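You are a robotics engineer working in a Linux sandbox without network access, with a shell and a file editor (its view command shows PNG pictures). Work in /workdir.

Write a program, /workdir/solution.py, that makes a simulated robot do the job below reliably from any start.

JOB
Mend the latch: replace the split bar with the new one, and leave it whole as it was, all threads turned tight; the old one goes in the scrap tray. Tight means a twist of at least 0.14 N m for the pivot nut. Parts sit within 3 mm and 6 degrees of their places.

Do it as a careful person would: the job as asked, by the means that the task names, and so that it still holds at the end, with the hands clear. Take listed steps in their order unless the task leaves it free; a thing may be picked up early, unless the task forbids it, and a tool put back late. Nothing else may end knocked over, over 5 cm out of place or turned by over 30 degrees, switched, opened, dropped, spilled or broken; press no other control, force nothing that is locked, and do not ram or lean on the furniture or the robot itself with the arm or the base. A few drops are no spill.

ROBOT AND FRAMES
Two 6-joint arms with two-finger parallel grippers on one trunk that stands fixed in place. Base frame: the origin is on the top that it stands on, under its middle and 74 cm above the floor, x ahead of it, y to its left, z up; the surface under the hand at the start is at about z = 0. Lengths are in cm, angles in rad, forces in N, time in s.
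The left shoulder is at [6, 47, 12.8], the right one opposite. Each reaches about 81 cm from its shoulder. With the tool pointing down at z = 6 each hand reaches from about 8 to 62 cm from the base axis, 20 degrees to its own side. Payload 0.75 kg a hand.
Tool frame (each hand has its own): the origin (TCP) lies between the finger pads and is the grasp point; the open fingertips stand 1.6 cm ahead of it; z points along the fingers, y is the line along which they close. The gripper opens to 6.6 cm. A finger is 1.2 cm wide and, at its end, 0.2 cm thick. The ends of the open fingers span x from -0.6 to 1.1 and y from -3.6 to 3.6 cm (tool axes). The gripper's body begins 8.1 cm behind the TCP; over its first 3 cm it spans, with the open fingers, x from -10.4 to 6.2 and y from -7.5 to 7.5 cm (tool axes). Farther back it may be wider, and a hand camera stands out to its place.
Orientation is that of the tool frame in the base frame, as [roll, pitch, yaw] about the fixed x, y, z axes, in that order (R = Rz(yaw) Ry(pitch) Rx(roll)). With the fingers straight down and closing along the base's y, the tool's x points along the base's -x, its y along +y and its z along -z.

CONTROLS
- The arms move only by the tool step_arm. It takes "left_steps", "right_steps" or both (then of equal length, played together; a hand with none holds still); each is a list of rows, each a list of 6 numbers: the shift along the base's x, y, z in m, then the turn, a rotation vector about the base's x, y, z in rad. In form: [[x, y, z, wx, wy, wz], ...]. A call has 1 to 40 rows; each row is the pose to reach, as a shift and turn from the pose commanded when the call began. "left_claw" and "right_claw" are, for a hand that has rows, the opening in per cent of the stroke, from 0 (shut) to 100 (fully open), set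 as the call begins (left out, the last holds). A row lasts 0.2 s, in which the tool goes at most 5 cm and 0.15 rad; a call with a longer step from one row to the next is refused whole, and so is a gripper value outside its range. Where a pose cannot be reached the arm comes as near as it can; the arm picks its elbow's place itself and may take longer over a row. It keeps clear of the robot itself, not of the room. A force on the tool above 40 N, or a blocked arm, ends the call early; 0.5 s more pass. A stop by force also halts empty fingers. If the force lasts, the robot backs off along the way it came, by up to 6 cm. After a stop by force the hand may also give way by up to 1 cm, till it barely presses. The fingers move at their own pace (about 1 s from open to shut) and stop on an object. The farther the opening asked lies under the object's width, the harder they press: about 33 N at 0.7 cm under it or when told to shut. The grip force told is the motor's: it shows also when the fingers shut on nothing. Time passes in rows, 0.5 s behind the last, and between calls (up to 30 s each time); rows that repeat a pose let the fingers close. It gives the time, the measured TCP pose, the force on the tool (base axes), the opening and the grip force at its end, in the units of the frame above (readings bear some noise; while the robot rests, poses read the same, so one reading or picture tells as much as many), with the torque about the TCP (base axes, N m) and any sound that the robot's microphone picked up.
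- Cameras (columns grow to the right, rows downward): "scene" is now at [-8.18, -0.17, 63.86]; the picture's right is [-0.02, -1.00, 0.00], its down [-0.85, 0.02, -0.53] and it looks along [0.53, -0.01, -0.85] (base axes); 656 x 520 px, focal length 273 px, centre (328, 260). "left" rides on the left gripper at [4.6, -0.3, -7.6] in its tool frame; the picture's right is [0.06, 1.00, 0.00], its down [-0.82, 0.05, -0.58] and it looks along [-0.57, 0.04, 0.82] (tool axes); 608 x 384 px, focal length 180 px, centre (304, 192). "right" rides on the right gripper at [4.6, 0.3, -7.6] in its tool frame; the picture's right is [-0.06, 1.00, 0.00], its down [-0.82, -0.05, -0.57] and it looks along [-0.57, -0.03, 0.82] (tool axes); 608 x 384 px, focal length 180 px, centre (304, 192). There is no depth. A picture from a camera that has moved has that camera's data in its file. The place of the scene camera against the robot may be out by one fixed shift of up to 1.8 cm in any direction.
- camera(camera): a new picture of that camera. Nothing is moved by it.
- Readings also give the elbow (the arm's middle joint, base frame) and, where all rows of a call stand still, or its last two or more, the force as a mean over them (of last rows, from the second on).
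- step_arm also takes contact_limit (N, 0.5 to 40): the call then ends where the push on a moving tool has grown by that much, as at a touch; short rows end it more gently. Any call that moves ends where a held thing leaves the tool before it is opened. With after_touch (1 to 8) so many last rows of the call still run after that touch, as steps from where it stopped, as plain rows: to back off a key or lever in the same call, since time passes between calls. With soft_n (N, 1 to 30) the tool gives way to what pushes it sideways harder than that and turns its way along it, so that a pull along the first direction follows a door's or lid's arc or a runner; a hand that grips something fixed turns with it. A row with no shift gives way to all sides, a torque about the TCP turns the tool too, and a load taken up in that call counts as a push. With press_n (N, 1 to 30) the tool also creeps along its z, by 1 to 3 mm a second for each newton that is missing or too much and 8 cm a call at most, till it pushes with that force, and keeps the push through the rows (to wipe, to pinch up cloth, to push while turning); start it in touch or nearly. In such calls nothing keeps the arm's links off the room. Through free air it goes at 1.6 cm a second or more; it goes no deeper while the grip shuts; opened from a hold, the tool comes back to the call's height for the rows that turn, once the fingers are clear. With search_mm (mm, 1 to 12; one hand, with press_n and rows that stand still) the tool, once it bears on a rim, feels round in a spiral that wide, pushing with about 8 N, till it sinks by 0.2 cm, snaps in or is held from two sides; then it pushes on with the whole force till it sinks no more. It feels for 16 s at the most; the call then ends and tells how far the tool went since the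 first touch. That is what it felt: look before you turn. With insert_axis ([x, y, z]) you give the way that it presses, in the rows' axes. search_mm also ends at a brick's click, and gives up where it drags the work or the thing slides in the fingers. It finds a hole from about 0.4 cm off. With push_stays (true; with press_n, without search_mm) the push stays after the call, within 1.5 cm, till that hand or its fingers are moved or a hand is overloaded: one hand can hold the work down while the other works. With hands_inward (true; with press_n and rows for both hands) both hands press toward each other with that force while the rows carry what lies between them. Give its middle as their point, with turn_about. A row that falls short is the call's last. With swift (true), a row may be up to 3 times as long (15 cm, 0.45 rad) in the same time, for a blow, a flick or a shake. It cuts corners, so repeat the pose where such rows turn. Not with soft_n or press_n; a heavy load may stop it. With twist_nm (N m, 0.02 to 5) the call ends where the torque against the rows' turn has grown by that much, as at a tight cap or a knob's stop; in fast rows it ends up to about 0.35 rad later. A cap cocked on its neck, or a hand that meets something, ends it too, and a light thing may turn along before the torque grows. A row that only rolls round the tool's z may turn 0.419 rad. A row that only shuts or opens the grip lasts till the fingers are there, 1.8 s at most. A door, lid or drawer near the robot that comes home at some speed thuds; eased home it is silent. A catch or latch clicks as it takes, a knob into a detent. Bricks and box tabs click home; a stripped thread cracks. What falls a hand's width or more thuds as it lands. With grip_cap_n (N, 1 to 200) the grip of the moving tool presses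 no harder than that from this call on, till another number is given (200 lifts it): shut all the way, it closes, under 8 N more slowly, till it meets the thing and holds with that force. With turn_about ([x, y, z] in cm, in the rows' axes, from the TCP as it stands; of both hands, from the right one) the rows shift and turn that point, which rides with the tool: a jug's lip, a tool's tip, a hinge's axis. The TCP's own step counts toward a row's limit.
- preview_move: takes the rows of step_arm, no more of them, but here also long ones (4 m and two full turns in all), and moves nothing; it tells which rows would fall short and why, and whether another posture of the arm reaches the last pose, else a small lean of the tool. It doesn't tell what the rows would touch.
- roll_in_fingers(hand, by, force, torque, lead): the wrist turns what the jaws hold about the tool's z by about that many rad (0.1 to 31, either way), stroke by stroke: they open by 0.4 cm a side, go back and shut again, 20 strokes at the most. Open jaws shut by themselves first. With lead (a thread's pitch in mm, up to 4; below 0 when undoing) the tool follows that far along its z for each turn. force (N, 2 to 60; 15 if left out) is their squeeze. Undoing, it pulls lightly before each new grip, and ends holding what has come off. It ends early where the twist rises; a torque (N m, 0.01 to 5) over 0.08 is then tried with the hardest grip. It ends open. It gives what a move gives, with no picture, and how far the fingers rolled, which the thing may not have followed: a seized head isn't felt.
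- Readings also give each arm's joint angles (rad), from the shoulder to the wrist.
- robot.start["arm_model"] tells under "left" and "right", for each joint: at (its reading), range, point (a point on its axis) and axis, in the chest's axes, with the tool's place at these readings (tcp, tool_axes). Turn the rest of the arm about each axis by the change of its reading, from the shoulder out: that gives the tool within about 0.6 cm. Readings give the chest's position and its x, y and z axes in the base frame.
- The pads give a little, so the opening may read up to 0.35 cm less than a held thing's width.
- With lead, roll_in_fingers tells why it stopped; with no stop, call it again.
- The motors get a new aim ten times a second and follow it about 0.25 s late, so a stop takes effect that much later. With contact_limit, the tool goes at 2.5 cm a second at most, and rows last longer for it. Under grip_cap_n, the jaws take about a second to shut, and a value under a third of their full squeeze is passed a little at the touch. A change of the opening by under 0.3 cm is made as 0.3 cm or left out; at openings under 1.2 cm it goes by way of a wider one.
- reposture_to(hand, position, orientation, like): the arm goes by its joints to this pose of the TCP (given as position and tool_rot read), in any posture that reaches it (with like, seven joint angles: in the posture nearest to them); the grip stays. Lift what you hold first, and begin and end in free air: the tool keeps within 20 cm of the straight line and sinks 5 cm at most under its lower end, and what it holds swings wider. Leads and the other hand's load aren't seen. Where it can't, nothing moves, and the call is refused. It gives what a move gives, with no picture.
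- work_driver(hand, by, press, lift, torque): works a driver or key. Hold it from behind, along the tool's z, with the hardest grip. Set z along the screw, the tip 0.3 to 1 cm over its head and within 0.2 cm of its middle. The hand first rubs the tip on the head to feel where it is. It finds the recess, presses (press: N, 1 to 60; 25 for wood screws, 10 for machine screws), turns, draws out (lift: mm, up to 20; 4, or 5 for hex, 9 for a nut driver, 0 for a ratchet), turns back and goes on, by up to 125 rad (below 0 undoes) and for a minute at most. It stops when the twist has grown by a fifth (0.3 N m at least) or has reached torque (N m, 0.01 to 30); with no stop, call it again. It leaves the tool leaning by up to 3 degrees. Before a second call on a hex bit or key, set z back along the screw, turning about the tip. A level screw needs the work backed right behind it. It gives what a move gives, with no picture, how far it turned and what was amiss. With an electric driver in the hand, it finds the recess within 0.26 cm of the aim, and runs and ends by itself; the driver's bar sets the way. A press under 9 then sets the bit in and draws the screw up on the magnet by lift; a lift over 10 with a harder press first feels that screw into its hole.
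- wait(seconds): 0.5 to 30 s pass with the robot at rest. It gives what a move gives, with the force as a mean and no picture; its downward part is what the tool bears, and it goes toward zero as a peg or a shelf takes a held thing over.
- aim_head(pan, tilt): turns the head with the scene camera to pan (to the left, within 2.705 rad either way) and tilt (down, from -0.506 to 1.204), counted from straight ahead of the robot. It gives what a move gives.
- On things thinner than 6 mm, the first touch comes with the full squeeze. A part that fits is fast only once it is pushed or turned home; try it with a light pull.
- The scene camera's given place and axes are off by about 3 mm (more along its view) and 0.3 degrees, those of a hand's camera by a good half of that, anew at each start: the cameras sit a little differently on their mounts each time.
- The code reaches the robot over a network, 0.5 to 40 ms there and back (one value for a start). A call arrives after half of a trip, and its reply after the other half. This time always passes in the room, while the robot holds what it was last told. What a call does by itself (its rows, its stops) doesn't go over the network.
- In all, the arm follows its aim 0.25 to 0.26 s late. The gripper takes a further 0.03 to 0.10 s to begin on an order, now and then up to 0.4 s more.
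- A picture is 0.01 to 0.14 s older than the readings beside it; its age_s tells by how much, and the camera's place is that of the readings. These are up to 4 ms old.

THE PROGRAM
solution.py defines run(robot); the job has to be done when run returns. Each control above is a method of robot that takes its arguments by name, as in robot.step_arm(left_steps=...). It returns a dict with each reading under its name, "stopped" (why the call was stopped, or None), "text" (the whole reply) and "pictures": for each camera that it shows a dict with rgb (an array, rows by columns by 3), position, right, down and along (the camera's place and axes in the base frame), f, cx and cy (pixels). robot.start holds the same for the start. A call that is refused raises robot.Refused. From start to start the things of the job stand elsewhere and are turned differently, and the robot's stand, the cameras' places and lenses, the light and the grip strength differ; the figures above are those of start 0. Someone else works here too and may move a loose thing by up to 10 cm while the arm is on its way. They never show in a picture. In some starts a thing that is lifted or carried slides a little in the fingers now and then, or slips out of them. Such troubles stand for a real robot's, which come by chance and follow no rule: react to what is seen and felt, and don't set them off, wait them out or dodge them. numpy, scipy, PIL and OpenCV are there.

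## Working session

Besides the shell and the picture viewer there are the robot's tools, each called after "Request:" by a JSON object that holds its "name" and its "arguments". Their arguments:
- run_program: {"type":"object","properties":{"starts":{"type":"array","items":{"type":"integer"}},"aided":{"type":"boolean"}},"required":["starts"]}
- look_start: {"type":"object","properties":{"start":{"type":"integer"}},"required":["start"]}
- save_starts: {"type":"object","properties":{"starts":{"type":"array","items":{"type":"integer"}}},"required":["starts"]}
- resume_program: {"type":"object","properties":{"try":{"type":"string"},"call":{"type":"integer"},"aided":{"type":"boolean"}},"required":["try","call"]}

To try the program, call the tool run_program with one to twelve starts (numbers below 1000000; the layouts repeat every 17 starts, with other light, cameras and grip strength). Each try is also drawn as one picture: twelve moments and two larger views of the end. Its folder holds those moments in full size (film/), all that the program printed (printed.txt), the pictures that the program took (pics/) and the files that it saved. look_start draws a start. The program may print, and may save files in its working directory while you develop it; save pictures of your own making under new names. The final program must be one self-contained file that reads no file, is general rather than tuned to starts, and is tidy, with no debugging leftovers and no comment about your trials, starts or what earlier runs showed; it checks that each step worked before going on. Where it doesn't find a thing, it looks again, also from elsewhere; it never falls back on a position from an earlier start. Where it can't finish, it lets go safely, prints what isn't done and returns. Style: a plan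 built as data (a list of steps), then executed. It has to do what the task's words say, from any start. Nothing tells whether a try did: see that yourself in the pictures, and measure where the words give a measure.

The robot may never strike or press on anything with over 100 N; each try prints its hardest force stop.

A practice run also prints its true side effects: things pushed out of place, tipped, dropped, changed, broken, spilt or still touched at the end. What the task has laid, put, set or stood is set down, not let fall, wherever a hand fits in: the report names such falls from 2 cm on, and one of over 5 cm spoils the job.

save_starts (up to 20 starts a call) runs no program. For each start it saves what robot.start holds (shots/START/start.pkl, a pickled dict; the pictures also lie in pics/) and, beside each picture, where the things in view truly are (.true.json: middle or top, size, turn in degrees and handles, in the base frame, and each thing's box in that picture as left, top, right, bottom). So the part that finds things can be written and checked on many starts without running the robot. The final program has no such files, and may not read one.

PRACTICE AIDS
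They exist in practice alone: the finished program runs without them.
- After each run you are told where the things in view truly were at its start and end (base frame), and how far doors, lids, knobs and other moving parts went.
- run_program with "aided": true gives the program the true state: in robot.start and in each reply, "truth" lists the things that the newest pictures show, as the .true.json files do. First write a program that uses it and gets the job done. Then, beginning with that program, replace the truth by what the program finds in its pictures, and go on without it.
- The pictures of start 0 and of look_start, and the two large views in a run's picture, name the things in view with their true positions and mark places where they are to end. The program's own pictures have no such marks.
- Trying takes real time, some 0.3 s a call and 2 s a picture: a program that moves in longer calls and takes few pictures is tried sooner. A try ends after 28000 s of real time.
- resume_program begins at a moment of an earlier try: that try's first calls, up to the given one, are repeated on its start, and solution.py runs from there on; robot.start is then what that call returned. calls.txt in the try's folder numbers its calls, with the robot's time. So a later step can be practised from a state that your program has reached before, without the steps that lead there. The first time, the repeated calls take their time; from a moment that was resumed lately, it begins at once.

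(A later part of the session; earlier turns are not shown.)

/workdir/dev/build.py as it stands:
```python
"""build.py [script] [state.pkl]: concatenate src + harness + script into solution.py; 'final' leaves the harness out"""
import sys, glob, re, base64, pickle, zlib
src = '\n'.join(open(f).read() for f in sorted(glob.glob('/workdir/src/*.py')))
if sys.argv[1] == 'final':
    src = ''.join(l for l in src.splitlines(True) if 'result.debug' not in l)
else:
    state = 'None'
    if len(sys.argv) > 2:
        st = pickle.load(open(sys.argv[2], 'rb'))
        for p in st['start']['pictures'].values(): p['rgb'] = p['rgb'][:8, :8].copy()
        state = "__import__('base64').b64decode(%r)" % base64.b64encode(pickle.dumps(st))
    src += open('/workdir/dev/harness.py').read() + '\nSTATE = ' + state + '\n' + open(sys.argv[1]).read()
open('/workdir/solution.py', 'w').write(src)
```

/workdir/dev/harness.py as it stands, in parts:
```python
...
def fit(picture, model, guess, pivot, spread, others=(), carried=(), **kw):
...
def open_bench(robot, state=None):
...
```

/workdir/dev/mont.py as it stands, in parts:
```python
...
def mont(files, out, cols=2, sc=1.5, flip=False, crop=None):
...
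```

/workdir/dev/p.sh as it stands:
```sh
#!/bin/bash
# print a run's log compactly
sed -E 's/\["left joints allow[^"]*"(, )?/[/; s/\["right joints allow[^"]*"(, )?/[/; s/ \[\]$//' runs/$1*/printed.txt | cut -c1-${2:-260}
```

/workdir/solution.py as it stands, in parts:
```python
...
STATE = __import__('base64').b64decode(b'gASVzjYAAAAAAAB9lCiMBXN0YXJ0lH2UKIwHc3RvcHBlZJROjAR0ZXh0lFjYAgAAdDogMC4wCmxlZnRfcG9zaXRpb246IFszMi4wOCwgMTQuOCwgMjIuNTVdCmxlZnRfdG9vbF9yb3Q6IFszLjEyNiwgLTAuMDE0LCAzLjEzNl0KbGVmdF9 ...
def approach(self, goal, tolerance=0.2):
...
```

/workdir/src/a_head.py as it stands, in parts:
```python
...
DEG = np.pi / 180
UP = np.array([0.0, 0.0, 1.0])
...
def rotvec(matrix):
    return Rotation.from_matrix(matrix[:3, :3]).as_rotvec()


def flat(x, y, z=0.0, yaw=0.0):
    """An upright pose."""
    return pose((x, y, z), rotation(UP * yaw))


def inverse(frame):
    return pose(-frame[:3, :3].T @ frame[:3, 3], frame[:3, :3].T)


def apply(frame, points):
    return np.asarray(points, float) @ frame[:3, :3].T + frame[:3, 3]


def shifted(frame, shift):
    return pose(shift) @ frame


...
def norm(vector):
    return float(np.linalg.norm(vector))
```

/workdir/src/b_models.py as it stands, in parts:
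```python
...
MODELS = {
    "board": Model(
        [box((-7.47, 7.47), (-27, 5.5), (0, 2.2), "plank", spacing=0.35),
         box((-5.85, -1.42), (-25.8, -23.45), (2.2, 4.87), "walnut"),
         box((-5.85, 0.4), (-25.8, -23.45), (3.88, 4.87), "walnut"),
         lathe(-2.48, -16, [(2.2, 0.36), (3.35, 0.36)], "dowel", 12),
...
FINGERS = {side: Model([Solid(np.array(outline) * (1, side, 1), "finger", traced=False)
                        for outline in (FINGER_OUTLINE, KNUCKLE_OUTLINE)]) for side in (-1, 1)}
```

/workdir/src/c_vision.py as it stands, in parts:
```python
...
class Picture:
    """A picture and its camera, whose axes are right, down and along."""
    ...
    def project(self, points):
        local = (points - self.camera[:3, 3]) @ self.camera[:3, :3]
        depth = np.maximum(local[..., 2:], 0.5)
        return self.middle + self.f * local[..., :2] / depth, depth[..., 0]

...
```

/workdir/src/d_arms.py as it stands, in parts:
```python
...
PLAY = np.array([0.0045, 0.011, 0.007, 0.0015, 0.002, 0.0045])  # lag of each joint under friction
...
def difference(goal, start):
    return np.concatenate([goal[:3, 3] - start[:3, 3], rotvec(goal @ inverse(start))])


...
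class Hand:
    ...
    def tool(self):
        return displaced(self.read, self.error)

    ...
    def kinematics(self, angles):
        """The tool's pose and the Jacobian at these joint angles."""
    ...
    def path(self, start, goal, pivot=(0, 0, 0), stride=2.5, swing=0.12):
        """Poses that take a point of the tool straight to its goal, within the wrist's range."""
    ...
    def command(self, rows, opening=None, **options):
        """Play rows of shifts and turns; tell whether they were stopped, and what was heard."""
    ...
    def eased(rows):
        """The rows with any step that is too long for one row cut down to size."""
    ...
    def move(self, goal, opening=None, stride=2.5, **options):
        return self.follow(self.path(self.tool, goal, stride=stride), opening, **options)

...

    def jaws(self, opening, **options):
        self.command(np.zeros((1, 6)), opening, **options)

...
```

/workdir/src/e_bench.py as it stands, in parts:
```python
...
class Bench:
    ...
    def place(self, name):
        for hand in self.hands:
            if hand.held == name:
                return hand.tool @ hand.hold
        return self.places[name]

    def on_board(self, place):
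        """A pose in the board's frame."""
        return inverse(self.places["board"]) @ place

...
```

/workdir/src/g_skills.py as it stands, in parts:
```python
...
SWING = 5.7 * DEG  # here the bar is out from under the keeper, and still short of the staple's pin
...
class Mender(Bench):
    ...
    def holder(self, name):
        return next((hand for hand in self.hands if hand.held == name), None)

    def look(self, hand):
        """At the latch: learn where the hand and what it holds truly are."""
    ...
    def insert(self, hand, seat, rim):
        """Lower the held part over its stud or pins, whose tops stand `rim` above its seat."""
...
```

```bash
cd /workdir && dev/p.sh 017 | grep -v "fit.* board" | sed -E 's/ staple\[.*//'
```

```text
#165 l t258 9x[-0.41  0.43 -0.47  0.01  0.01 -0.01]  p [37.58, 16.1, 6.88] r [3.14, 0.035, 1.7] F [-0.5, -0.9, 1.7] T [0.1, 0.09, 0.03] w 2.74 
   miss [ 0.12 -0.06  0.12] [-0.14  0.13 -0.11]
#166 camera left new bar[38.9, 6.1, 7.1] y-84.0 t0
     fit2 new bar sup 0.96 ext 93 at [37.88  5.16  5.03] yaw 5.6 tilt 0.1 change [ 0.01 -0.   -0.01] [ 0.02  0.03 -0.03]
   hole [-0.07 -0.04  5.03] [-0.01 -0.11  5.78]
#167 l t260 2x[ 0.11  0.08 -0.    0.   -0.01 -0.  ]  p [37.68, 16.23, 6.74] r [3.14, 0.035, 1.7] F [-2.4, 1.1, 0.5] T [0.02, 0.0, 0.08] w 2.74 
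   joints [-3.  2.  2.  0. -2. -3.] wanted [-4.48 -1.34]
   hole [-0.02  0.23  4.88] [ 0.17 -0.09  5.84]
#168 l t261 2x[ 0.02 -0.23  0.01 -0.01 -0.    0.  ]  p [37.75, 16.12, 6.65] r [3.137, 0.039, 1.7] F [0.2, -1.5, 0.7] T [0.14, 0.09, 0.03] w 2.74 
   joints [ 0.  3.  0. -2. -7.  0.] wanted [ 8.41 -8.71]
   hole [0.05 0.11 4.78] [-0.05 -0.27  5.84]
#169 l t262 2x[-0.09 -0.15  0.   -0.01  0.    0.  ]  p [37.69, 16.08, 6.64] r [3.14, 0.04, 1.702] F [0.0, 1.4, 0.3] T [0.06, -0.07, -0.09] w 2.74 
   joints [0. 0. 0. 5. 0. 0.] wanted [ 6.59 -1.91]
   hole [-0.02  0.07  4.77] [-0.12 -0.11  5.96]
#170 camera left new bar[39.0, 6.1, 6.9] y-84.0 t0
     fit4 new bar sup 0.95 ext 101 at [38.02  5.16  4.77] yaw 5.7 tilt 0.3 change [-0.   -0.   -0.02] [-0.03  0.56  0.  ]
   hole [ 0.04 -0.04  4.83] [ 0.28 -0.09  5.87]
#171 l t264 4x[ 0.    0.   -0.45  0.    0.    0.  ]  p [37.78, 15.95, 6.42] r [3.138, 0.045, 1.703] F [-0.4, -0.2, 2.7] T [0.19, 0.04, -0.08] w 2.74 
   hole [ 0.05 -0.05  4.57] [ 0.15 -0.25  6.  ]
#172 l t265 2x[-0.07  0.14 -0.01  0.01  0.   -0.  ]  p [37.69, 15.97, 6.36] r [-3.14, 0.044, 1.703] F [-0.4, -0.9, 1.9] T [0.07, -0.1, 0.05] w 2.74 
   joints [ 0.  1.  0.  3.  4. -3.] wanted [-0.06  3.57]
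   hole [-0.05 -0.03  4.51] [0.19 0.05 6.  ]
#173 l t266 4x[ 0.    0.   -0.45  0.    0.    0.  ]  p [37.64, 16.03, 6.03] r [-3.138, 0.042, 1.704] F [0.5, 0.0, 2.0] T [0.15, 0.03, 0.07] w 2.74 
   hole [-0.1   0.03  4.18] [0.3  0.17 6.05]
#174 l t267 2x[ 0.14  0.    0.    0.   -0.01 -0.  ]  p [37.75, 16.08, 6.03] r [3.14, 0.042, 1.702] F [0.6, 0.0, 1.0] T [0.1, 0.09, 0.02] w 2.74 
   joints [ 0.  0.  2. -3. -3.  0.] wanted [-2.54 -4.99]
   hole [0.02 0.09 4.18] [ 0.32 -0.13  5.94]
#175 l t268 4x[ 0.    0.   -0.45  0.    0.    0.  ]  p [37.75, 16.0, 5.61] r [3.142, 0.042, 1.702] F [-0.8, 0.0, 2.4] T [0.13, 0.15, 0.05] w 2.74 
   hole [0.01 0.01 3.76] [ 0.31 -0.01  5.94]
#176 l t269 2x[-0.07  0.05 -0.    0.    0.    0.  ]  p [37.75, 16.0, 5.59] r [3.142, 0.042, 1.702] F [-0.8, -0.6, 2.1] T [0.13, 0.13, 0.04] w 2.74 
   joints [0. 0. 0. 0. 0. 0.] wanted [0.81 0.34]
   hole [0.01 0.01 3.74] [ 0.31 -0.01  5.94]
#177 l t271 4x[ 0.    0.   -0.45  0.    0.    0.  ]  p [37.74, 16.02, 5.42] r [3.14, 0.044, 1.702] F [-1.9, 0.1, 7.8] T [0.35, 0.17, -0.01] w 2.74 
   hole [0.01 0.02 3.57] [ 0.2  -0.13  5.94]
#178 l t272 2x[-0.04 -0.06  0.   -0.    0.    0.  ]  p [37.75, 16.01, 5.42] r [3.138, 0.044, 1.702] F [-0.4, -0.8, 9.8] T [0.36, 0.23, 0.03] w 2.74 
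   joints [0. 0. 0. 0. 0. 0.] wanted [ 1.27 -0.44]
   hole [0.02 0.01 3.57] [ 0.21 -0.25  5.94]
#179 l t273 4x[ 0.    0.   -0.45  0.    0.    0.  ]  p [37.72, 15.97, 5.33] r [3.137, 0.045, 1.702] F [-1.8, 0.4, 14.8] T [0.47, 0.3, 0.04] w 2.7 
   hole [-0.01 -0.03  3.48] [ 0.15 -0.31  5.94]
#180 l t277 16x[0. 0. 0. 0. 0. 0.]  p [37.73, 15.99, 5.33] r [-3.141, 0.052, 1.709] F [-5.1, 3.6, 11.9] T [0.19, 0.06, 0.08] w 2.7 
   joints [-4. -1.  2.  9. -4.  0.] wanted [-0. -0.]
   hole [-0.01 -0.03  3.47] [-0.26 -0.05  6.35]
#181 l t280 16x[ 0.04  0.04 -0.    0.   -0.   -0.  ]  p [37.72, 15.98, 5.32] r [3.136, 0.049, 1.705] F [-2.3, 1.9, 10.6] T [0.23, 0.15, 0.09] w 2.7 
   joints [ 2.  0.  0. -6. -2.  2.] wanted [-0. -0.]
   hole [-0.01 -0.03  3.46] [-0.07 -0.38  6.12]
#182 l t284 16x[0. 0. 0. 0. 0. 0.]  p [37.73, 15.98, 5.3] r [3.14, 0.052, 1.709] F [-2.6, 2.0, 10.5] T [0.2, 0.14, 0.03] w 2.7 
   joints [-2.  0.  0.  6.  0. -2.] wanted [-0. -0.]
   hole [-0.01 -0.04  3.44] [-0.25 -0.17  6.35]
#183 l t286 4x[ 0.    0.   -0.45  0.    0.    0.  ]  p [37.74, 15.98, 5.29] r [3.138, 0.054, 1.709] F [-4.0, 1.6, 19.3] T [0.46, 0.38, 0.12] w 2.7 
   hole [ 0.01 -0.04  3.42] [-0.36 -0.3   6.35]
#184 l t289 16x[0. 0. 0. 0. 0. 0.]  p [37.73, 15.98, 5.29] r [3.138, 0.056, 1.709] F [-8.0, 7.0, 16.2] T [-0.11, 0.08, 0.06] w 2.7 
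   joints [ 0. -2.  2.  0. -4.  0.] wanted [-0. -0.]
   hole [-0.   -0.04  3.42] [-0.47 -0.3   6.35]
#185 l t293 16x[0. 0. 0. 0. 0. 0.]  p [37.73, 15.97, 5.28] r [3.133, 0.056, 1.707] F [-1.9, 1.9, 18.0] T [0.41, 0.32, 0.01] w 2.7 
   joints [ 2. -2.  2. -2. -3.  2.] wanted [-0. -0.]
   hole [ 0.01 -0.05  3.41] [-0.46 -0.58  6.24]
#186 l t297 16x[0. 0. 0. 0. 0. 0.]  p [37.74, 15.97, 5.24] r [3.138, 0.057, 1.707] F [-7.3, 6.8, 16.3] T [-0.14, 0.11, 0.05] w 2.7 
   joints [-2.  2. -2.  4.  2. -4.] wanted [-0. -0.]
   hole [ 0.01 -0.05  3.37] [-0.53 -0.3   6.24]
#187 l t298 4x[ 0.    0.   -0.45  0.    0.    0.  ]  p [37.75, 15.96, 5.23] r [3.138, 0.057, 1.707] F [-7.5, 6.5, 22.0] T [0.15, 0.29, 0.02] w 2.7 
   hole [ 0.02 -0.06  3.36] [-0.53 -0.3   6.24]
#188 l t302 16x[ 0.09 -0.02  0.   -0.   -0.   -0.  ]  p [37.74, 15.96, 5.23] r [3.133, 0.058, 1.707] F [-9.8, 8.6, 20.6] T [-0.09, 0.13, 0.04] w 2.7 
   joints [ 2. -2.  5. -4. -6.  2.] wanted [-0. -0.]
   hole [ 0.02 -0.06  3.36] [-0.57 -0.59  6.25]
#189 l t306 16x[0. 0. 0. 0. 0. 0.]  p [37.75, 15.96, 5.21] r [3.136, 0.061, 1.707] F [-7.6, 6.0, 23.2] T [0.31, 0.4, 0.09] w 2.7 
   joints [-2.  0.  0.  5. -1. -4.] wanted [-0. -0.]
   hole [ 0.02 -0.07  3.33] [-0.75 -0.43  6.25]
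#190 l t310 16x[ 0.04  0.04 -0.    0.   -0.   -0.  ]  p [37.75, 15.95, 5.19] r [3.134, 0.059, 1.707] F [-9.8, 8.1, 20.2] T [-0.03, 0.16, 0.09] w 2.7 
   joints [ 2.  2.  0. -3.  0.  4.] wanted [-0. -0.]
   hole [ 0.03 -0.08  3.32] [-0.63 -0.54  6.25]
#191 l t311 4x[ 0.    0.   -0.45  0.    0.    0.  ]  p [37.76, 15.95, 5.18] r [3.133, 0.059, 1.705] F [-8.3, 6.2, 26.9] T [0.29, 0.4, 0.08] w 2.7 
   hole [ 0.04 -0.08  3.31] [-0.63 -0.59  6.13]
#192 l t315 16x[0. 0. 0. 0. 0. 0.]  p [37.74, 15.9, 5.04] r [3.124, 0.059, 1.702] F [-8.8, 7.1, 26.8] T [0.3, 0.4, 0.09] w 2.7 
   joints [  3.   0.   5.  -9. -11.   3.] wanted [-0. -0.]
   hole [ 0.04 -0.12  3.16] [-0.61 -1.09  5.97]
#193 l t318 16x[0. 0. 0. 0. 0. 0.]  p [37.75, 15.9, 5.0] r [3.129, 0.063, 1.703] F [-7.6, 5.2, 27.6] T [0.37, 0.44, 0.08] w 2.7 
   joints [-1.  0.  0.  7. -2. -3.] wanted [-0. -0.]
   hole [ 0.04 -0.13  3.12] [-0.85 -0.82  6.03]
#194 l t322 16x[ 0.04  0.04 -0.    0.   -0.   -0.  ]  p [37.74, 15.85, 4.91] r [3.131, 0.063, 1.703] F [-7.7, 4.6, 24.4] T [0.25, 0.37, 0.16] w 2.7 
   joints [-2.  2. -1.  4.  0. -4.] wanted [-0. -0.]
   hole [ 0.03 -0.18  3.03] [-0.86 -0.71  6.02]
#195 camera left new bar[39.2, 5.9, 4.9] y-84.0 t3
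     fit6 new bar sup 0.96 ext 100 at [38.2   5.11  2.89] yaw 6.2 tilt 3.0 change [ 0.07  0.03 -0.32] [ 0.55  4.09 -0.49]
   hole [ 0.11 -0.12  3.52] [3.02 0.12 6.41]
=== state 195 on
```

```bash
cd /workdir && cat dev/refit.py | head -40; cat > dev/t9.py <<'E'
import sys,pickle,glob,cv2,numpy as np
src='\n'.join(open(f).read() for f in sorted(glob.glob('/workdir/src/*.py'))); exec(src)
sys.path.insert(0,'dev'); from mont import mont
M={**MODELS,**FINGERS}
def load(run,k):
    n,cam,name,guess,pivot,spread,others,carried=pickle.load(open('runs/%s/fit_%03d.pkl'%(run,k),'rb'))
    d=pickle.load(open('runs/%s/shot_%03d.pkl'%(run,n),'rb'))
    pic=Picture(list(d['pictures'].values())[0],cam)
    r=fit(pic,M[name],guess,pivot,spread,[(M[a],b) for a,b in others],[(M[a],b) for a,b in carried])
    return pic,r,name
def draw(pic,circles,centre,half=24,sc=12):
    c=np.rint(pic.project(np.array(centre))[0]).astype(int); x0,y0=c-half
    rgb=np.pad(np.clip(pic.rgb[...,::-1]-6,0,255).astype('u1'),((50,50),(50,50),(0,0)))
    im=cv2.resize(rgb[y0+50:y0+50+2*half,x0+50:x0+50+2*half],None,fx=sc,fy=sc,interpolation=cv2.INTER_CUBIC)
    for P,x,y,z,r,col in circles:
        a=np.linspace(0,2*np.pi,25)
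        for q in pic.project(apply(P,np.c_[x+r*np.cos(a),y+r*np.sin(a),0*a+z]))[0]:
            cv2.circle(im,tuple(np.rint((q-(x0,y0)+.5)*sc-.5).astype(int)),2,col,-1)
    return im
if __name__=='__main__':
    ims=[]
    G,R,B=(0,255,0),(0,0,255),(255,0,0)
    for k in (1,2):
        pic,r,_=load('014_start1',k); P=r.pose
        ims.append(draw(pic,[(P,0,0,2.2,.4,G),(P,0,0,3.6,.4,R),(P,0,0,4.7,.4,B)],apply(P,(0,0,3.4))))
    pic,r,_=load('014_start1',3); P=r.pose
    ims.append(draw(pic,[(P,3.72,-16,2.2,.36,G),(P,3.72,-16,3.35,.36,R)],apply(P,(3.72,-16,3))))
    for run,k in (('012_start1',12),('012_start1',14),('012_start1',16),('016_start1',8),('015_start1',6),('015_start1',8)):
        pic,r,_=load(run,k); P=r.pose
        Bd=pickle.load(open('runs/012_start1/state_134.pkl','rb'))['bench']['places']['board']
        ims.append(draw(pic,[(P,0,0,1.48,.5,G),(P,0,0,0,.5,R),(Bd,0,0,4.7,.4,B)],apply(P,(0,0,1.4))))
    mont(ims,'v/a.png',3,1)
E
python3 dev/t9.py
```

```text
"""refit.py name run...: redo the saved fits of one thing with the current source and compare with the truth"""
import sys, pickle, glob, os
exec('\n'.join(open(f).read() for f in sorted(glob.glob('/workdir/src/[abc]*.py'))))
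np.set_printoptions(precision=2, suppress=True, linewidth=200)
TN = {'nut': 'pivot nut', 'staple': 'latch staple', 'old bar': 'split bar', 'new bar': 'new bar', 'tray': 'scrap tray'}
ALL = {**MODELS, **FINGERS}
def fits(run):
    for f in sorted(glob.glob(run + '/fit_*.pkl')):
        n, cam, name, guess, pivot, spread, others, carried = pickle.load(open(f, 'rb'))
        shots = sorted(s for s in glob.glob(run + '/shot_*.pkl') if int(s[-7:-4]) <= n)
        yield f, shots[-1], cam, name, guess, pivot, spread, [(ALL[k], p) for k, p in others], [(ALL[k], p) for k, p in carried]
def load(shot, cam):
    d = pickle.load(open(shot, 'rb')); key = list(d['pictures'])[0]
    return d, key, Picture(d['pictures'][key], cam)
if __name__ == '__main__':
    if os.environ.get('PATCH'): exec(os.environ['PATCH']); ALL = {**MODELS, **FINGERS}
    for run in sys.argv[2:]:
        for f, shot, cam, name, guess, pivot, spread, others, carried in fits(run):
            if name != sys.argv[1]: continue
            d, key, pic = load(shot, cam)
            if key == 'scene': continue
            r = fit(pic, MODELS[name], guess, pivot, spread, others, carried)
            t = {x['name']: x for x in d['truth']}
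            out = ''
            board = [p for m, p in others if m is MODELS['board']]
            if name in TN and TN[name] in t and 'latch keeper' in t and board:
                off = np.array(t['latch keeper']['centre']) - (-2.7, -24.6, 3.6) - board[0][:3, 3]
                c = MODELS[name].corners; mid = apply(r.pose, (c.min(0) + c.max(0)) / 2)
                out = 'err %s yaw %.1f (true %s) tilt %.1f (true %s)' % (mid + off - t[TN[name]]['centre'], heading(r.pose) / DEG - 90, t[TN[name]]['yaw'], tilt(r.pose) / DEG, t[TN[name]]['tilt'])
            print(f[-22:], 'sup %.2f ext %3.0f' % (r.support, r.extent), out)
```

View /workdir/v/a.png

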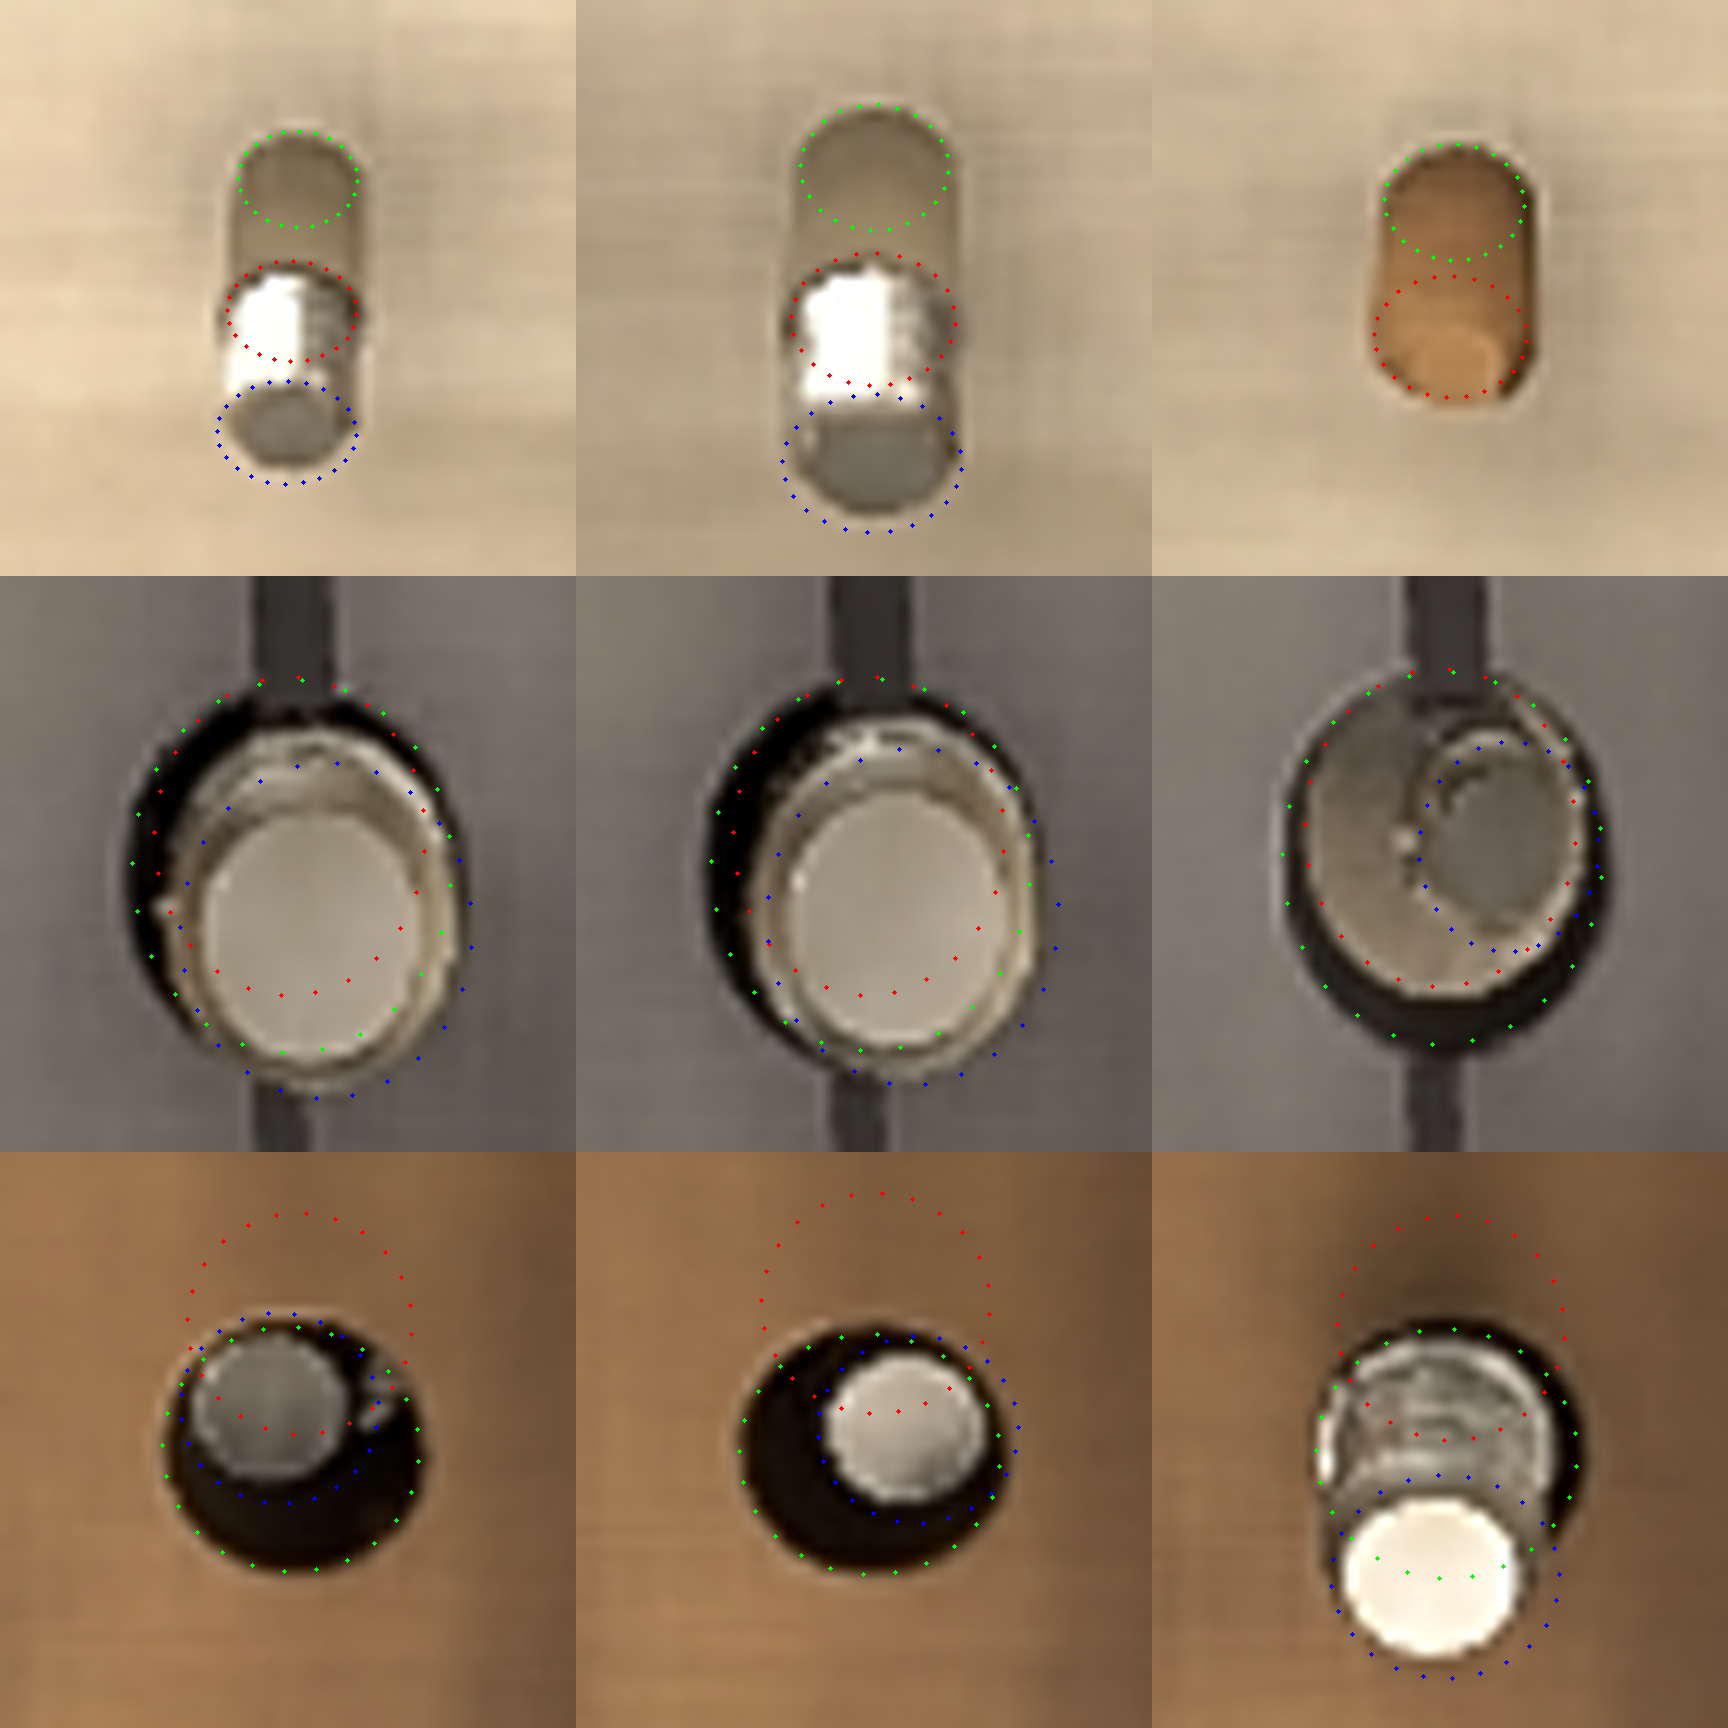

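```bash
cd /workdir && python3 - <<'E'
p='src/d_arms.py'; s=open(p).read()
s=s.replace('''    def jaws(self''','''    def approach(self, goal):
        """Come down to a pose nearby, each time from the same side, so that friction repeats."""
        jacobian = self.kinematics(self.angles)[1]
        descent = np.linalg.solve(jacobian, (0, 0, -1, 0, 0, 0))
        sense = np.where(descent > 0, 1, -1)
        run_up = jacobian @ (-sense * np.maximum(1.2 * np.abs(descent), 4 * PLAY))
        for _ in range(5):
            change = difference(goal, self.tool) + jacobian @ ((sense - self.slack) * PLAY)
            self.command(self.eased([change + run_up * part
                                     for part in (1, 1, 1, 0.7, 0.4, 0.2, 0.05, 0, 0)]))
            self.slack = sense
            miss = difference(goal, self.tool)
            if max(norm(miss[:3] * (1, 1, 0.6)), 15 * norm(miss[3:])) < 0.14:
                return

    def shove(self, direction, reach):
        """Push sideways and let off again with the wrist alone, which has the least friction."""
        wrist = self.kinematics(self.angles)[1][:, 3:5]
        row = wrist @ np.linalg.solve(wrist[:2], direction / norm(direction)) * reach
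        self.command([row * part for part in (0.2, 0.4, 0.6, 0.8, 1, 1, 0.5, 0.1)])

    def jaws(self''')
open(p,'w').write(s)
E
cat > dev/x6.py <<'E'
def work_down(self, hand, seat):
    aim, shoves = hand.tool[2, 3], 0
    while shoves < 6 and aim > (seat @ inverse(hand.hold))[2, 3] - 1.5:
        if hand.tool[2, 3] - aim < 0.27:
            hand.command([[0, 0, -0.125, 0, 0, 0], [0, 0, -0.25, 0, 0, 0]])
            aim -= 0.25
            continue
        self.look(hand)
        miss = (seat - self.place(hand.held))[:3, 3]
        print('   bears', -miss, 'lag', hand.tool[2, 3] - aim, rotvec(self.on_board(self.place(hand.held))) / DEG)
        if miss[2] > -0.2:
            return True
        hand.shove(miss[:2], 0.7 + 0.15 * shoves)
        shoves += 1
    return False
def run(robot):
    global KEEP
    KEEP = False
    b = open_bench(robot, STATE)
    board = b.places['board']
    h = b.holder('new bar')
    seat = board @ flat(0, 0, 2.2, SWING)
    for off in ((0.05, 0), (0.3, 0), (0, -0.3), (-0.15, 0.1)):
        print('=====', off)
        b.look(h)
        h.approach(shifted(seat, (*off, 2.95)) @ inverse(h.hold))
        print('   RESULT', work_down(b, h, seat))
        h.move(shifted(h.tool, UP * (6.2 - b.place('new bar')[2, 3])), stride=0.5)
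E
python3 dev/build.py dev/x6.py runs/014_start1/state_164.pkl
```

```text
(no output)
```

Request:
{"name": "resume_program", "arguments": {"try": "014_start1", "call": 164, "aided": true}}

```text
start 1: the program ran to its end; ended at 365 s after 91 calls; force stops 0; side effects: latch bar is still touched; picture: runs/018_start1/film.png
truly, at the start (base frame, cm): new bar middle [14.8, 13.3, 2.0], turned 68.0 degrees; latch staple middle [38.3, 2.0, 3.6], turned -90.0 degrees; latch keeper middle [35.0, -6.6, 3.6], turned -90.0 degrees; pivot nut middle [37.7, 18.0, 4.9], turned -90.0 degrees; split bar middle [37.7, 6.0, 4.2], turned -90.0 degrees; latch scrap top [36.7, -22.0, 0.4], turned -90.0 degrees; scrap tray middle [36.7, -22.0, 1.5], turned -90.0 degrees; latch leaflet middle [58.7, 12.2, 13.3], turned -90.0 degrees; front shoe middle [24.4, 47.1, 2.5], turned -90.0 degrees; shoe spring middle [26.3, 52.9, 1.4], turned -90.0 degrees; shoe spring middle [22.5, 52.9, 1.4], turned -90.0 degrees
truly, at the end (base frame, cm): new bar middle [38.9, 6.2, 7.5], turned -84.0 degrees; latch staple middle [32.4, 1.0, 3.6], turned 180.0 degrees; latch keeper middle [35.0, -6.6, 3.6], turned -90.0 degrees; pivot nut middle [32.4, 21.0, 3.5], turned -51.0 degrees; split bar middle [36.5, -22.1, 2.4], turned 180.0 degrees; latch scrap top [36.7, -22.0, 0.4], turned -90.0 degrees; latch leaflet middle [58.7, 12.2, 13.3], turned -90.0 degrees; scrap tray middle [36.7, -22.0, 1.5], turned -90.0 degrees; front shoe middle [24.4, 47.1, 2.5], turned -90.0 degrees; shoe spring middle [26.3, 52.9, 1.4], turned -90.0 degrees; shoe spring middle [22.5, 52.9, 1.4], turned -90.0 degrees
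, 16.21, 5.68] r [3.121, 0.044, 1.696] F [1.3, -0.6, 2.2] T [0.13, 0.04, 0.04] w 2.7 
#244 l t352 2x[ 0.    0.   -0.25  0.    0.    0.  ]  p [37.56, 16.21, 5.46] r [3.121, 0.045, 1.696] F [0.3, -1.5, 1.3] T [0.17, 0.07, 0.03] w 2.7 
#245 l t353 2x[ 0.    0.   -0.25  0.    0.    0.  ]  p [37.56, 16.21, 5.42] r [3.121, 0.045, 1.696] F [0.2, 0.3, 8.4] T [0.23, 0.11, 0.02] w 2.7 
#246 camera left new bar[38.8, 6.2, 5.7] y-84.0 t0 staple[32.4, 1.0, 3.6] y180.0 t0 nut[32.4, 21.0, 3.5] y-51.0 t0 split bar[36.5, -22.1, 2.4] y180.0 t0
     fit27 board sup 0.98 ext 114 at [36.79 17.13  0.01] yaw -0.2 tilt 0.0 change [ 0.   -0.01  0.01] [-0.03 -0.02  0.  ]
     fit28 new bar sup 0.97 ext 95 at [37.89  5.3   3.63] yaw 5.5 tilt 0.4 change [ 0.01 -0.   -0.02] [ 0.    0.15 -0.04]
   bears [-0.04  0.1   1.37] lag 0.3249913255583756 [-0.25 -0.3   5.67]
#247 l t356 8x[ 0.03 -0.06  0.   -0.   -0.    0.  ]  p [37.58, 16.15, 4.97] r [3.126, 0.049, 1.704] F [-1.2, -1.4, -1.1] T [-0.04, -0.06, 0.08] w 2.7 
#248 l t357 2x[ 0.    0.   -0.25  0.    0.    0.  ]  p [37.57, 16.14, 4.85] r [3.128, 0.047, 1.702] F [-1.2, 0.6, 1.6] T [0.08, 0.04, 0.05] w 2.7 
#249 l t358 2x[ 0.    0.   -0.25  0.    0.    0.  ]  p [37.62, 16.15, 4.62] r [3.126, 0.046, 1.702] F [0.7, -0.7, 3.1] T [0.15, 0.09, 0.05] w 2.7 
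#250 l t359 2x[ 0.    0.   -0.25  0.    0.    0.  ]  p [37.62, 16.14, 4.4] r [3.124, 0.046, 1.702] F [1.4, -1.3, 3.0] T [0.13, 0.05, 0.06] w 2.7 
#251 l t360 2x[ 0.    0.   -0.25  0.    0.    0.  ]  p [37.61, 16.15, 4.13] r [3.126, 0.044, 1.7] F [-1.5, 0.1, 2.1] T [0.14, 0.03, 0.07] w 2.7 
#252 l t360 2x[ 0.    0.   -0.25  0.    0.    0.  ]  p [37.63, 16.17, 4.0] r [3.128, 0.042, 1.7] F [-0.5, 0.5, 5.7] T [0.25, 0.07, 0.12] w 2.7 
#253 l t361 2x[ 0.    0.   -0.25  0.    0.    0.  ]  p [37.63, 16.17, 3.99] r [3.128, 0.042, 1.7] F [-3.7, 2.9, 11.2] T [0.29, 0.04, 0.12] w 2.7 
#254 camera left new bar[39.0, 6.1, 4.2] y-84.0 t0 staple[32.4, 1.0, 3.6] y180.0 t0 nut[32.4, 21.0, 3.5] y-51.0 t0 split bar[36.5, -22.1, 2.4] y180.0 t0
     fit29 board sup 0.97 ext 118 at [36.78 17.16 -0.04] yaw -0.2 tilt 0.1 change [-0.02  0.02 -0.04] [ 0.04 -0.08  0.01]
     fit30 new bar sup 0.96 ext 93 at [37.98  5.25  2.17] yaw 5.7 tilt 0.3 change [ 0.01  0.   -0.01] [0.13 0.2  0.03]
   bears [ 0.01  0.05 -0.01] lag 0.4177444606485343 [0.09 0.27 5.83]
   RESULT True
#255 l t364 10x[ 0.38 -0.37  5.37 -0.02 -0.02  0.  ]  p [37.57, 16.17, 7.33] r [3.127, 0.042, 1.698] F [1.4, -0.3, -4.6] T [0.03, 0.0, 0.03] w 2.7
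```

```bash
cd /workdir && dev/p.sh 018 | grep -v -E "fit.* (board|new bar)|camera" | sed -E 's/ staple\[.*//; s/ r \[[^]]*\]//; s/ T \[.*//'
```

```text
===== (0.05, 0)
#166 l t259 9x[-0.36  0.43 -0.42  0.01  0.01 -0.01]  p [37.63, 16.18, 6.86] F [-1.5, 0.2, 1.1]
#167 l t261 9x[ 0.13 -0.19  0.17 -0.    0.    0.  ]  p [37.91, 15.93, 7.14] F [-0.1, -0.8, 1.8]
#168 l t264 9x[-0.15  0.06 -0.11  0.01  0.   -0.  ]  p [37.71, 15.96, 7.05] F [0.3, -1.4, 1.1]
#169 l t265 2x[ 0.    0.   -0.25  0.    0.    0.  ]  p [37.66, 15.99, 6.78] F [-0.2, -0.9, 1.6]
#170 l t266 2x[ 0.    0.   -0.25  0.    0.    0.  ]  p [37.66, 16.0, 6.49] F [-0.3, -0.2, 2.0]
#171 l t266 2x[ 0.    0.   -0.25  0.    0.    0.  ]  p [37.66, 16.02, 6.26] F [-0.4, -0.7, 1.3]
#172 l t268 2x[ 0.    0.   -0.25  0.    0.    0.  ]  p [37.68, 16.01, 6.09] F [-0.5, 0.4, 0.8]
#173 l t268 2x[ 0.    0.   -0.25  0.    0.    0.  ]  p [37.64, 16.05, 5.82] F [0.0, -1.8, 0.9]
#174 l t269 2x[ 0.    0.   -0.25  0.    0.    0.  ]  p [37.72, 16.1, 5.47] F [-0.5, 0.2, 1.6]
#175 l t270 2x[ 0.    0.   -0.25  0.    0.    0.  ]  p [37.7, 16.11, 5.38] F [0.4, -2.0, 6.7]
#176 l t271 2x[ 0.    0.   -0.25  0.    0.    0.  ]  p [37.71, 16.09, 5.36] F [0.8, -1.8, 11.1]
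   bears [ 0.08 -0.03  1.36] lag 0.34298359745255436 [1.07 0.14 5.62]
#178 l t274 8x[-0.06  0.03 -0.    0.    0.    0.  ]  p [37.64, 16.14, 5.01] F [0.8, -1.0, 2.0]
#179 l t275 2x[ 0.    0.   -0.25  0.    0.    0.  ]  p [37.65, 16.13, 4.86] F [-0.7, -0.8, 1.0]
#180 l t276 2x[ 0.    0.   -0.25  0.    0.    0.  ]  p [37.68, 16.14, 4.56] F [-0.7, -0.5, 1.6]
#181 l t277 2x[ 0.    0.   -0.25  0.    0.    0.  ]  p [37.66, 16.12, 4.45] F [-0.6, 0.6, 3.0]
#182 l t278 2x[ 0.    0.   -0.25  0.    0.    0.  ]  p [37.66, 16.1, 4.26] F [-0.3, -0.4, 3.6]
#183 l t279 2x[ 0.    0.   -0.25  0.    0.    0.  ]  p [37.67, 16.08, 4.0] F [-1.7, 0.2, 6.0]
#184 l t280 2x[ 0.    0.   -0.25  0.    0.    0.  ]  p [37.67, 16.07, 3.99] F [0.4, -0.1, 12.8]
   bears [ 0.01 -0.04 -0.03] lag 0.482266034727032 [-0.05  0.77  5.86]
   RESULT True
#186 l t283 10x[ 0.38 -0.36  5.39 -0.02 -0.02 -0.  ]  p [37.63, 16.22, 7.27] F [1.2, 0.0, -4.9]
===== (0.3, 0)
#188 l t286 9x[-0.04  0.25 -1.63  0.01  0.01 -0.  ]  p [37.99, 16.05, 7.2] F [0.2, -1.2, 2.6]
#189 l t287 2x[ 0.    0.   -0.25  0.    0.    0.  ]  p [38.0, 16.03, 6.94] F [0.0, -0.2, 1.8]
#190 l t288 2x[ 0.    0.   -0.25  0.    0.    0.  ]  p [38.02, 16.0, 6.75] F [-0.5, -0.1, 1.6]
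#191 l t289 2x[ 0.    0.   -0.25  0.    0.    0.  ]  p [37.98, 16.06, 6.53] F [-0.3, -0.7, 2.0]
#192 l t290 2x[ 0.    0.   -0.25  0.    0.    0.  ]  p [38.02, 16.02, 6.43] F [-0.4, -0.7, 6.7]
#193 l t291 2x[ 0.    0.   -0.25  0.    0.    0.  ]  p [38.03, 16.01, 6.42] F [0.2, -0.1, 9.5]
   bears [ 0.38 -0.11  2.41] lag 0.5077366250086062 [ 0.18 -0.24  5.51]
#195 l t293 8x[-0.07  0.02 -0.    0.    0.    0.  ]  p [37.73, 16.0, 5.74] F [-2.7, 0.2, 1.3]
#196 l t294 2x[ 0.    0.   -0.25  0.    0.    0.  ]  p [37.74, 16.06, 5.58] F [-3.4, 2.5, 2.1]
#197 l t295 2x[ 0.    0.   -0.25  0.    0.    0.  ]  p [37.73, 16.0, 5.45] F [-1.0, -0.4, 2.7]
#198 l t296 2x[ 0.    0.   -0.25  0.    0.    0.  ]  p [37.73, 15.98, 5.4] F [-0.1, -0.3, 8.3]
#199 l t297 2x[ 0.    0.   -0.25  0.    0.    0.  ]  p [37.73, 15.98, 5.38] F [-2.3, 1.7, 10.0]
   bears [ 0.08 -0.13  1.38] lag 0.4739388343453408 [0.4  0.56 5.63]
#201 l t300 8x[-0.04  0.07 -0.    0.    0.   -0.  ]  p [37.72, 16.16, 5.36] F [-3.2, 2.3, 10.6]
   bears [0.05 0.03 1.38] lag 0.4597649449954009 [0.88 0.84 5.53]
#203 l t303 8x[-0.08 -0.05  0.   -0.    0.    0.  ]  p [37.66, 16.05, 4.87] F [-1.4, -0.8, 2.7]
#204 l t304 2x[ 0.    0.   -0.25  0.    0.    0.  ]  p [37.66, 16.04, 4.74] F [0.3, -1.1, 2.4]
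#205 l t304 2x[ 0.    0.   -0.25  0.    0.    0.  ]  p [37.66, 16.05, 4.56] F [-1.0, -0.3, 3.3]
#206 l t305 2x[ 0.    0.   -0.25  0.    0.    0.  ]  p [37.67, 16.04, 4.34] F [-1.9, 1.5, 3.8]
#207 l t306 2x[ 0.    0.   -0.25  0.    0.    0.  ]  p [37.65, 16.03, 4.18] F [-2.5, 1.0, 5.6]
#208 l t307 2x[ 0.    0.   -0.25  0.    0.    0.  ]  p [37.64, 16.04, 3.99] F [0.0, 1.0, 10.0]
   bears [ 0.01 -0.08 -0.01] lag 0.3498050862760236 [-0.02  1.02  5.6 ]
   RESULT True
#210 l t310 10x[ 0.42 -0.32  5.37 -0.02 -0.02 -0.  ]  p [37.79, 15.98, 7.63] F [0.6, -1.4, -4.8]
===== (0, -0.3)
#212 l t314 9x[-0.35  0.03 -1.78  0.01  0.    0.  ]  p [37.67, 15.54, 7.41] F [-1.3, -1.0, 1.8]
#213 l t316 9x[ 0.03  0.18 -0.37  0.01  0.01 -0.  ]  p [37.91, 15.89, 7.0] F [-0.3, -0.6, 2.0]
#214 l t318 9x[-0.21 -0.17  0.04  0.    0.    0.  ]  p [37.66, 15.65, 7.03] F [0.7, -1.2, 2.4]
#215 l t319 2x[ 0.    0.   -0.25  0.    0.    0.  ]  p [37.65, 15.65, 6.78] F [0.4, -1.3, 1.9]
#216 l t320 2x[ 0.    0.   -0.25  0.    0.    0.  ]  p [37.6, 15.72, 6.43] F [0.0, -2.0, 1.6]
#217 l t321 2x[ 0.    0.   -0.25  0.    0.    0.  ]  p [37.61, 15.73, 6.39] F [-1.7, 0.4, 5.8]
#218 l t322 2x[ 0.    0.   -0.25  0.    0.    0.  ]  p [37.61, 15.73, 6.39] F [-3.1, 2.0, 8.0]
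   bears [-0.04 -0.37  2.38] lag 0.4067894995628576 [ 0.47 -0.06  6.  ]
#220 l t325 8x[ 0.01  0.07 -0.    0.   -0.   -0.  ]  p [37.59, 15.96, 5.84] F [-1.1, 0.1, 1.4]
#221 l t326 2x[ 0.    0.   -0.25  0.    0.    0.  ]  p [37.71, 15.95, 5.71] F [-0.9, 1.2, 2.6]
#222 l t327 2x[ 0.    0.   -0.25  0.    0.    0.  ]  p [37.71, 15.94, 5.57] F [-1.7, 1.2, 3.8]
#223 l t328 2x[ 0.    0.   -0.25  0.    0.    0.  ]  p [37.73, 15.96, 5.36] F [-0.5, 1.1, 6.9]
#224 l t329 2x[ 0.    0.   -0.25  0.    0.    0.  ]  p [37.73, 15.96, 5.35] F [-0.2, 0.7, 11.7]
   bears [ 0.09 -0.14  1.38] lag 0.3843180799953476 [0.82 0.48 5.7 ]
#226 l t331 8x[-0.04  0.07 -0.    0.    0.   -0.  ]  p [37.6, 16.02, 4.85] F [0.5, -0.2, 2.0]
#227 l t332 2x[ 0.    0.   -0.25  0.    0.    0.  ]  p [37.64, 16.02, 4.76] F [-0.7, 0.7, 2.5]
#228 l t333 2x[ 0.    0.   -0.25  0.    0.    0.  ]  p [37.65, 16.04, 4.51] F [-1.5, 1.7, 2.4]
#229 l t334 2x[ 0.    0.   -0.25  0.    0.    0.  ]  p [37.64, 16.03, 4.36] F [-2.0, 1.9, 4.9]
#230 l t335 2x[ 0.    0.   -0.25  0.    0.    0.  ]  p [37.63, 16.04, 4.11] F [-2.1, 1.6, 6.2]
#231 l t336 2x[ 0.    0.   -0.25  0.    0.    0.  ]  p [37.64, 16.02, 4.0] F [-1.8, 1.8, 8.4]
#232 l t337 2x[ 0.    0.   -0.25  0.    0.    0.  ]  p [37.64, 16.01, 3.99] F [-2.4, 2.1, 13.7]
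   bears [ 0.02 -0.08 -0.01] lag 0.5018978914681478 [0.07 0.3  5.59]
   RESULT True
#234 l t340 10x[ 0.38 -0.37  5.37 -0.02 -0.02 -0.  ]  p [37.73, 15.95, 7.34] F [-0.1, -0.2, -3.9]
===== (-0.15, 0.1)
#236 l t343 9x[-0.61  0.62 -1.7   0.02  0.02 -0.01]  p [37.34, 16.04, 7.1] F [-1.3, 1.1, 0.6]
#237 l t346 9x[ 0.19  0.04 -0.06  0.   -0.    0.01]  p [37.58, 16.07, 7.13] F [-0.3, -1.6, 2.4]
#238 l t346 2x[ 0.    0.   -0.25  0.    0.    0.  ]  p [37.64, 16.04, 6.87] F [0.1, -1.4, 1.8]
#239 l t347 2x[ 0.    0.   -0.25  0.    0.    0.  ]  p [37.58, 16.09, 6.59] F [-0.7, -1.1, 1.3]
#240 l t348 2x[ 0.    0.   -0.25  0.    0.    0.  ]  p [37.6, 16.16, 6.31] F [0.9, -1.1, 1.9]
#241 l t349 2x[ 0.    0.   -0.25  0.    0.    0.  ]  p [37.61, 16.18, 6.12] F [-0.5, -1.2, 2.0]
#242 l t350 2x[ 0.    0.   -0.25  0.    0.    0.  ]  p [37.62, 16.2, 5.95] F [0.0, 0.3, 1.9]
#243 l t351 2x[ 0.    0.   -0.25  0.    0.    0.  ]  p [37.57, 16.21, 5.68] F [1.3, -0.6, 2.2]
#244 l t352 2x[ 0.    0.   -0.25  0.    0.    0.  ]  p [37.56, 16.21, 5.46] F [0.3, -1.5, 1.3]
#245 l t353 2x[ 0.    0.   -0.25  0.    0.    0.  ]  p [37.56, 16.21, 5.42] F [0.2, 0.3, 8.4]
   bears [-0.04  0.1   1.37] lag 0.3249913255583756 [-0.25 -0.3   5.67]
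#247 l t356 8x[ 0.03 -0.06  0.   -0.   -0.    0.  ]  p [37.58, 16.15, 4.97] F [-1.2, -1.4, -1.1]
#248 l t357 2x[ 0.    0.   -0.25  0.    0.    0.  ]  p [37.57, 16.14, 4.85] F [-1.2, 0.6, 1.6]
#249 l t358 2x[ 0.    0.   -0.25  0.    0.    0.  ]  p [37.62, 16.15, 4.62] F [0.7, -0.7, 3.1]
#250 l t359 2x[ 0.    0.   -0.25  0.    0.    0.  ]  p [37.62, 16.14, 4.4] F [1.4, -1.3, 3.0]
#251 l t360 2x[ 0.    0.   -0.25  0.    0.    0.  ]  p [37.61, 16.15, 4.13] F [-1.5, 0.1, 2.1]
#252 l t360 2x[ 0.    0.   -0.25  0.    0.    0.  ]  p [37.63, 16.17, 4.0] F [-0.5, 0.5, 5.7]
#253 l t361 2x[ 0.    0.   -0.25  0.    0.    0.  ]  p [37.63, 16.17, 3.99] F [-3.7, 2.9, 11.2]
   bears [ 0.01  0.05 -0.01] lag 0.4177444606485343 [0.09 0.27 5.83]
   RESULT True
#255 l t364 10x[ 0.38 -0.37  5.37 -0.02 -0.02  0.  ]  p [37.57, 16.17, 7.33] F [1.4, -0.3, -4.6]
```

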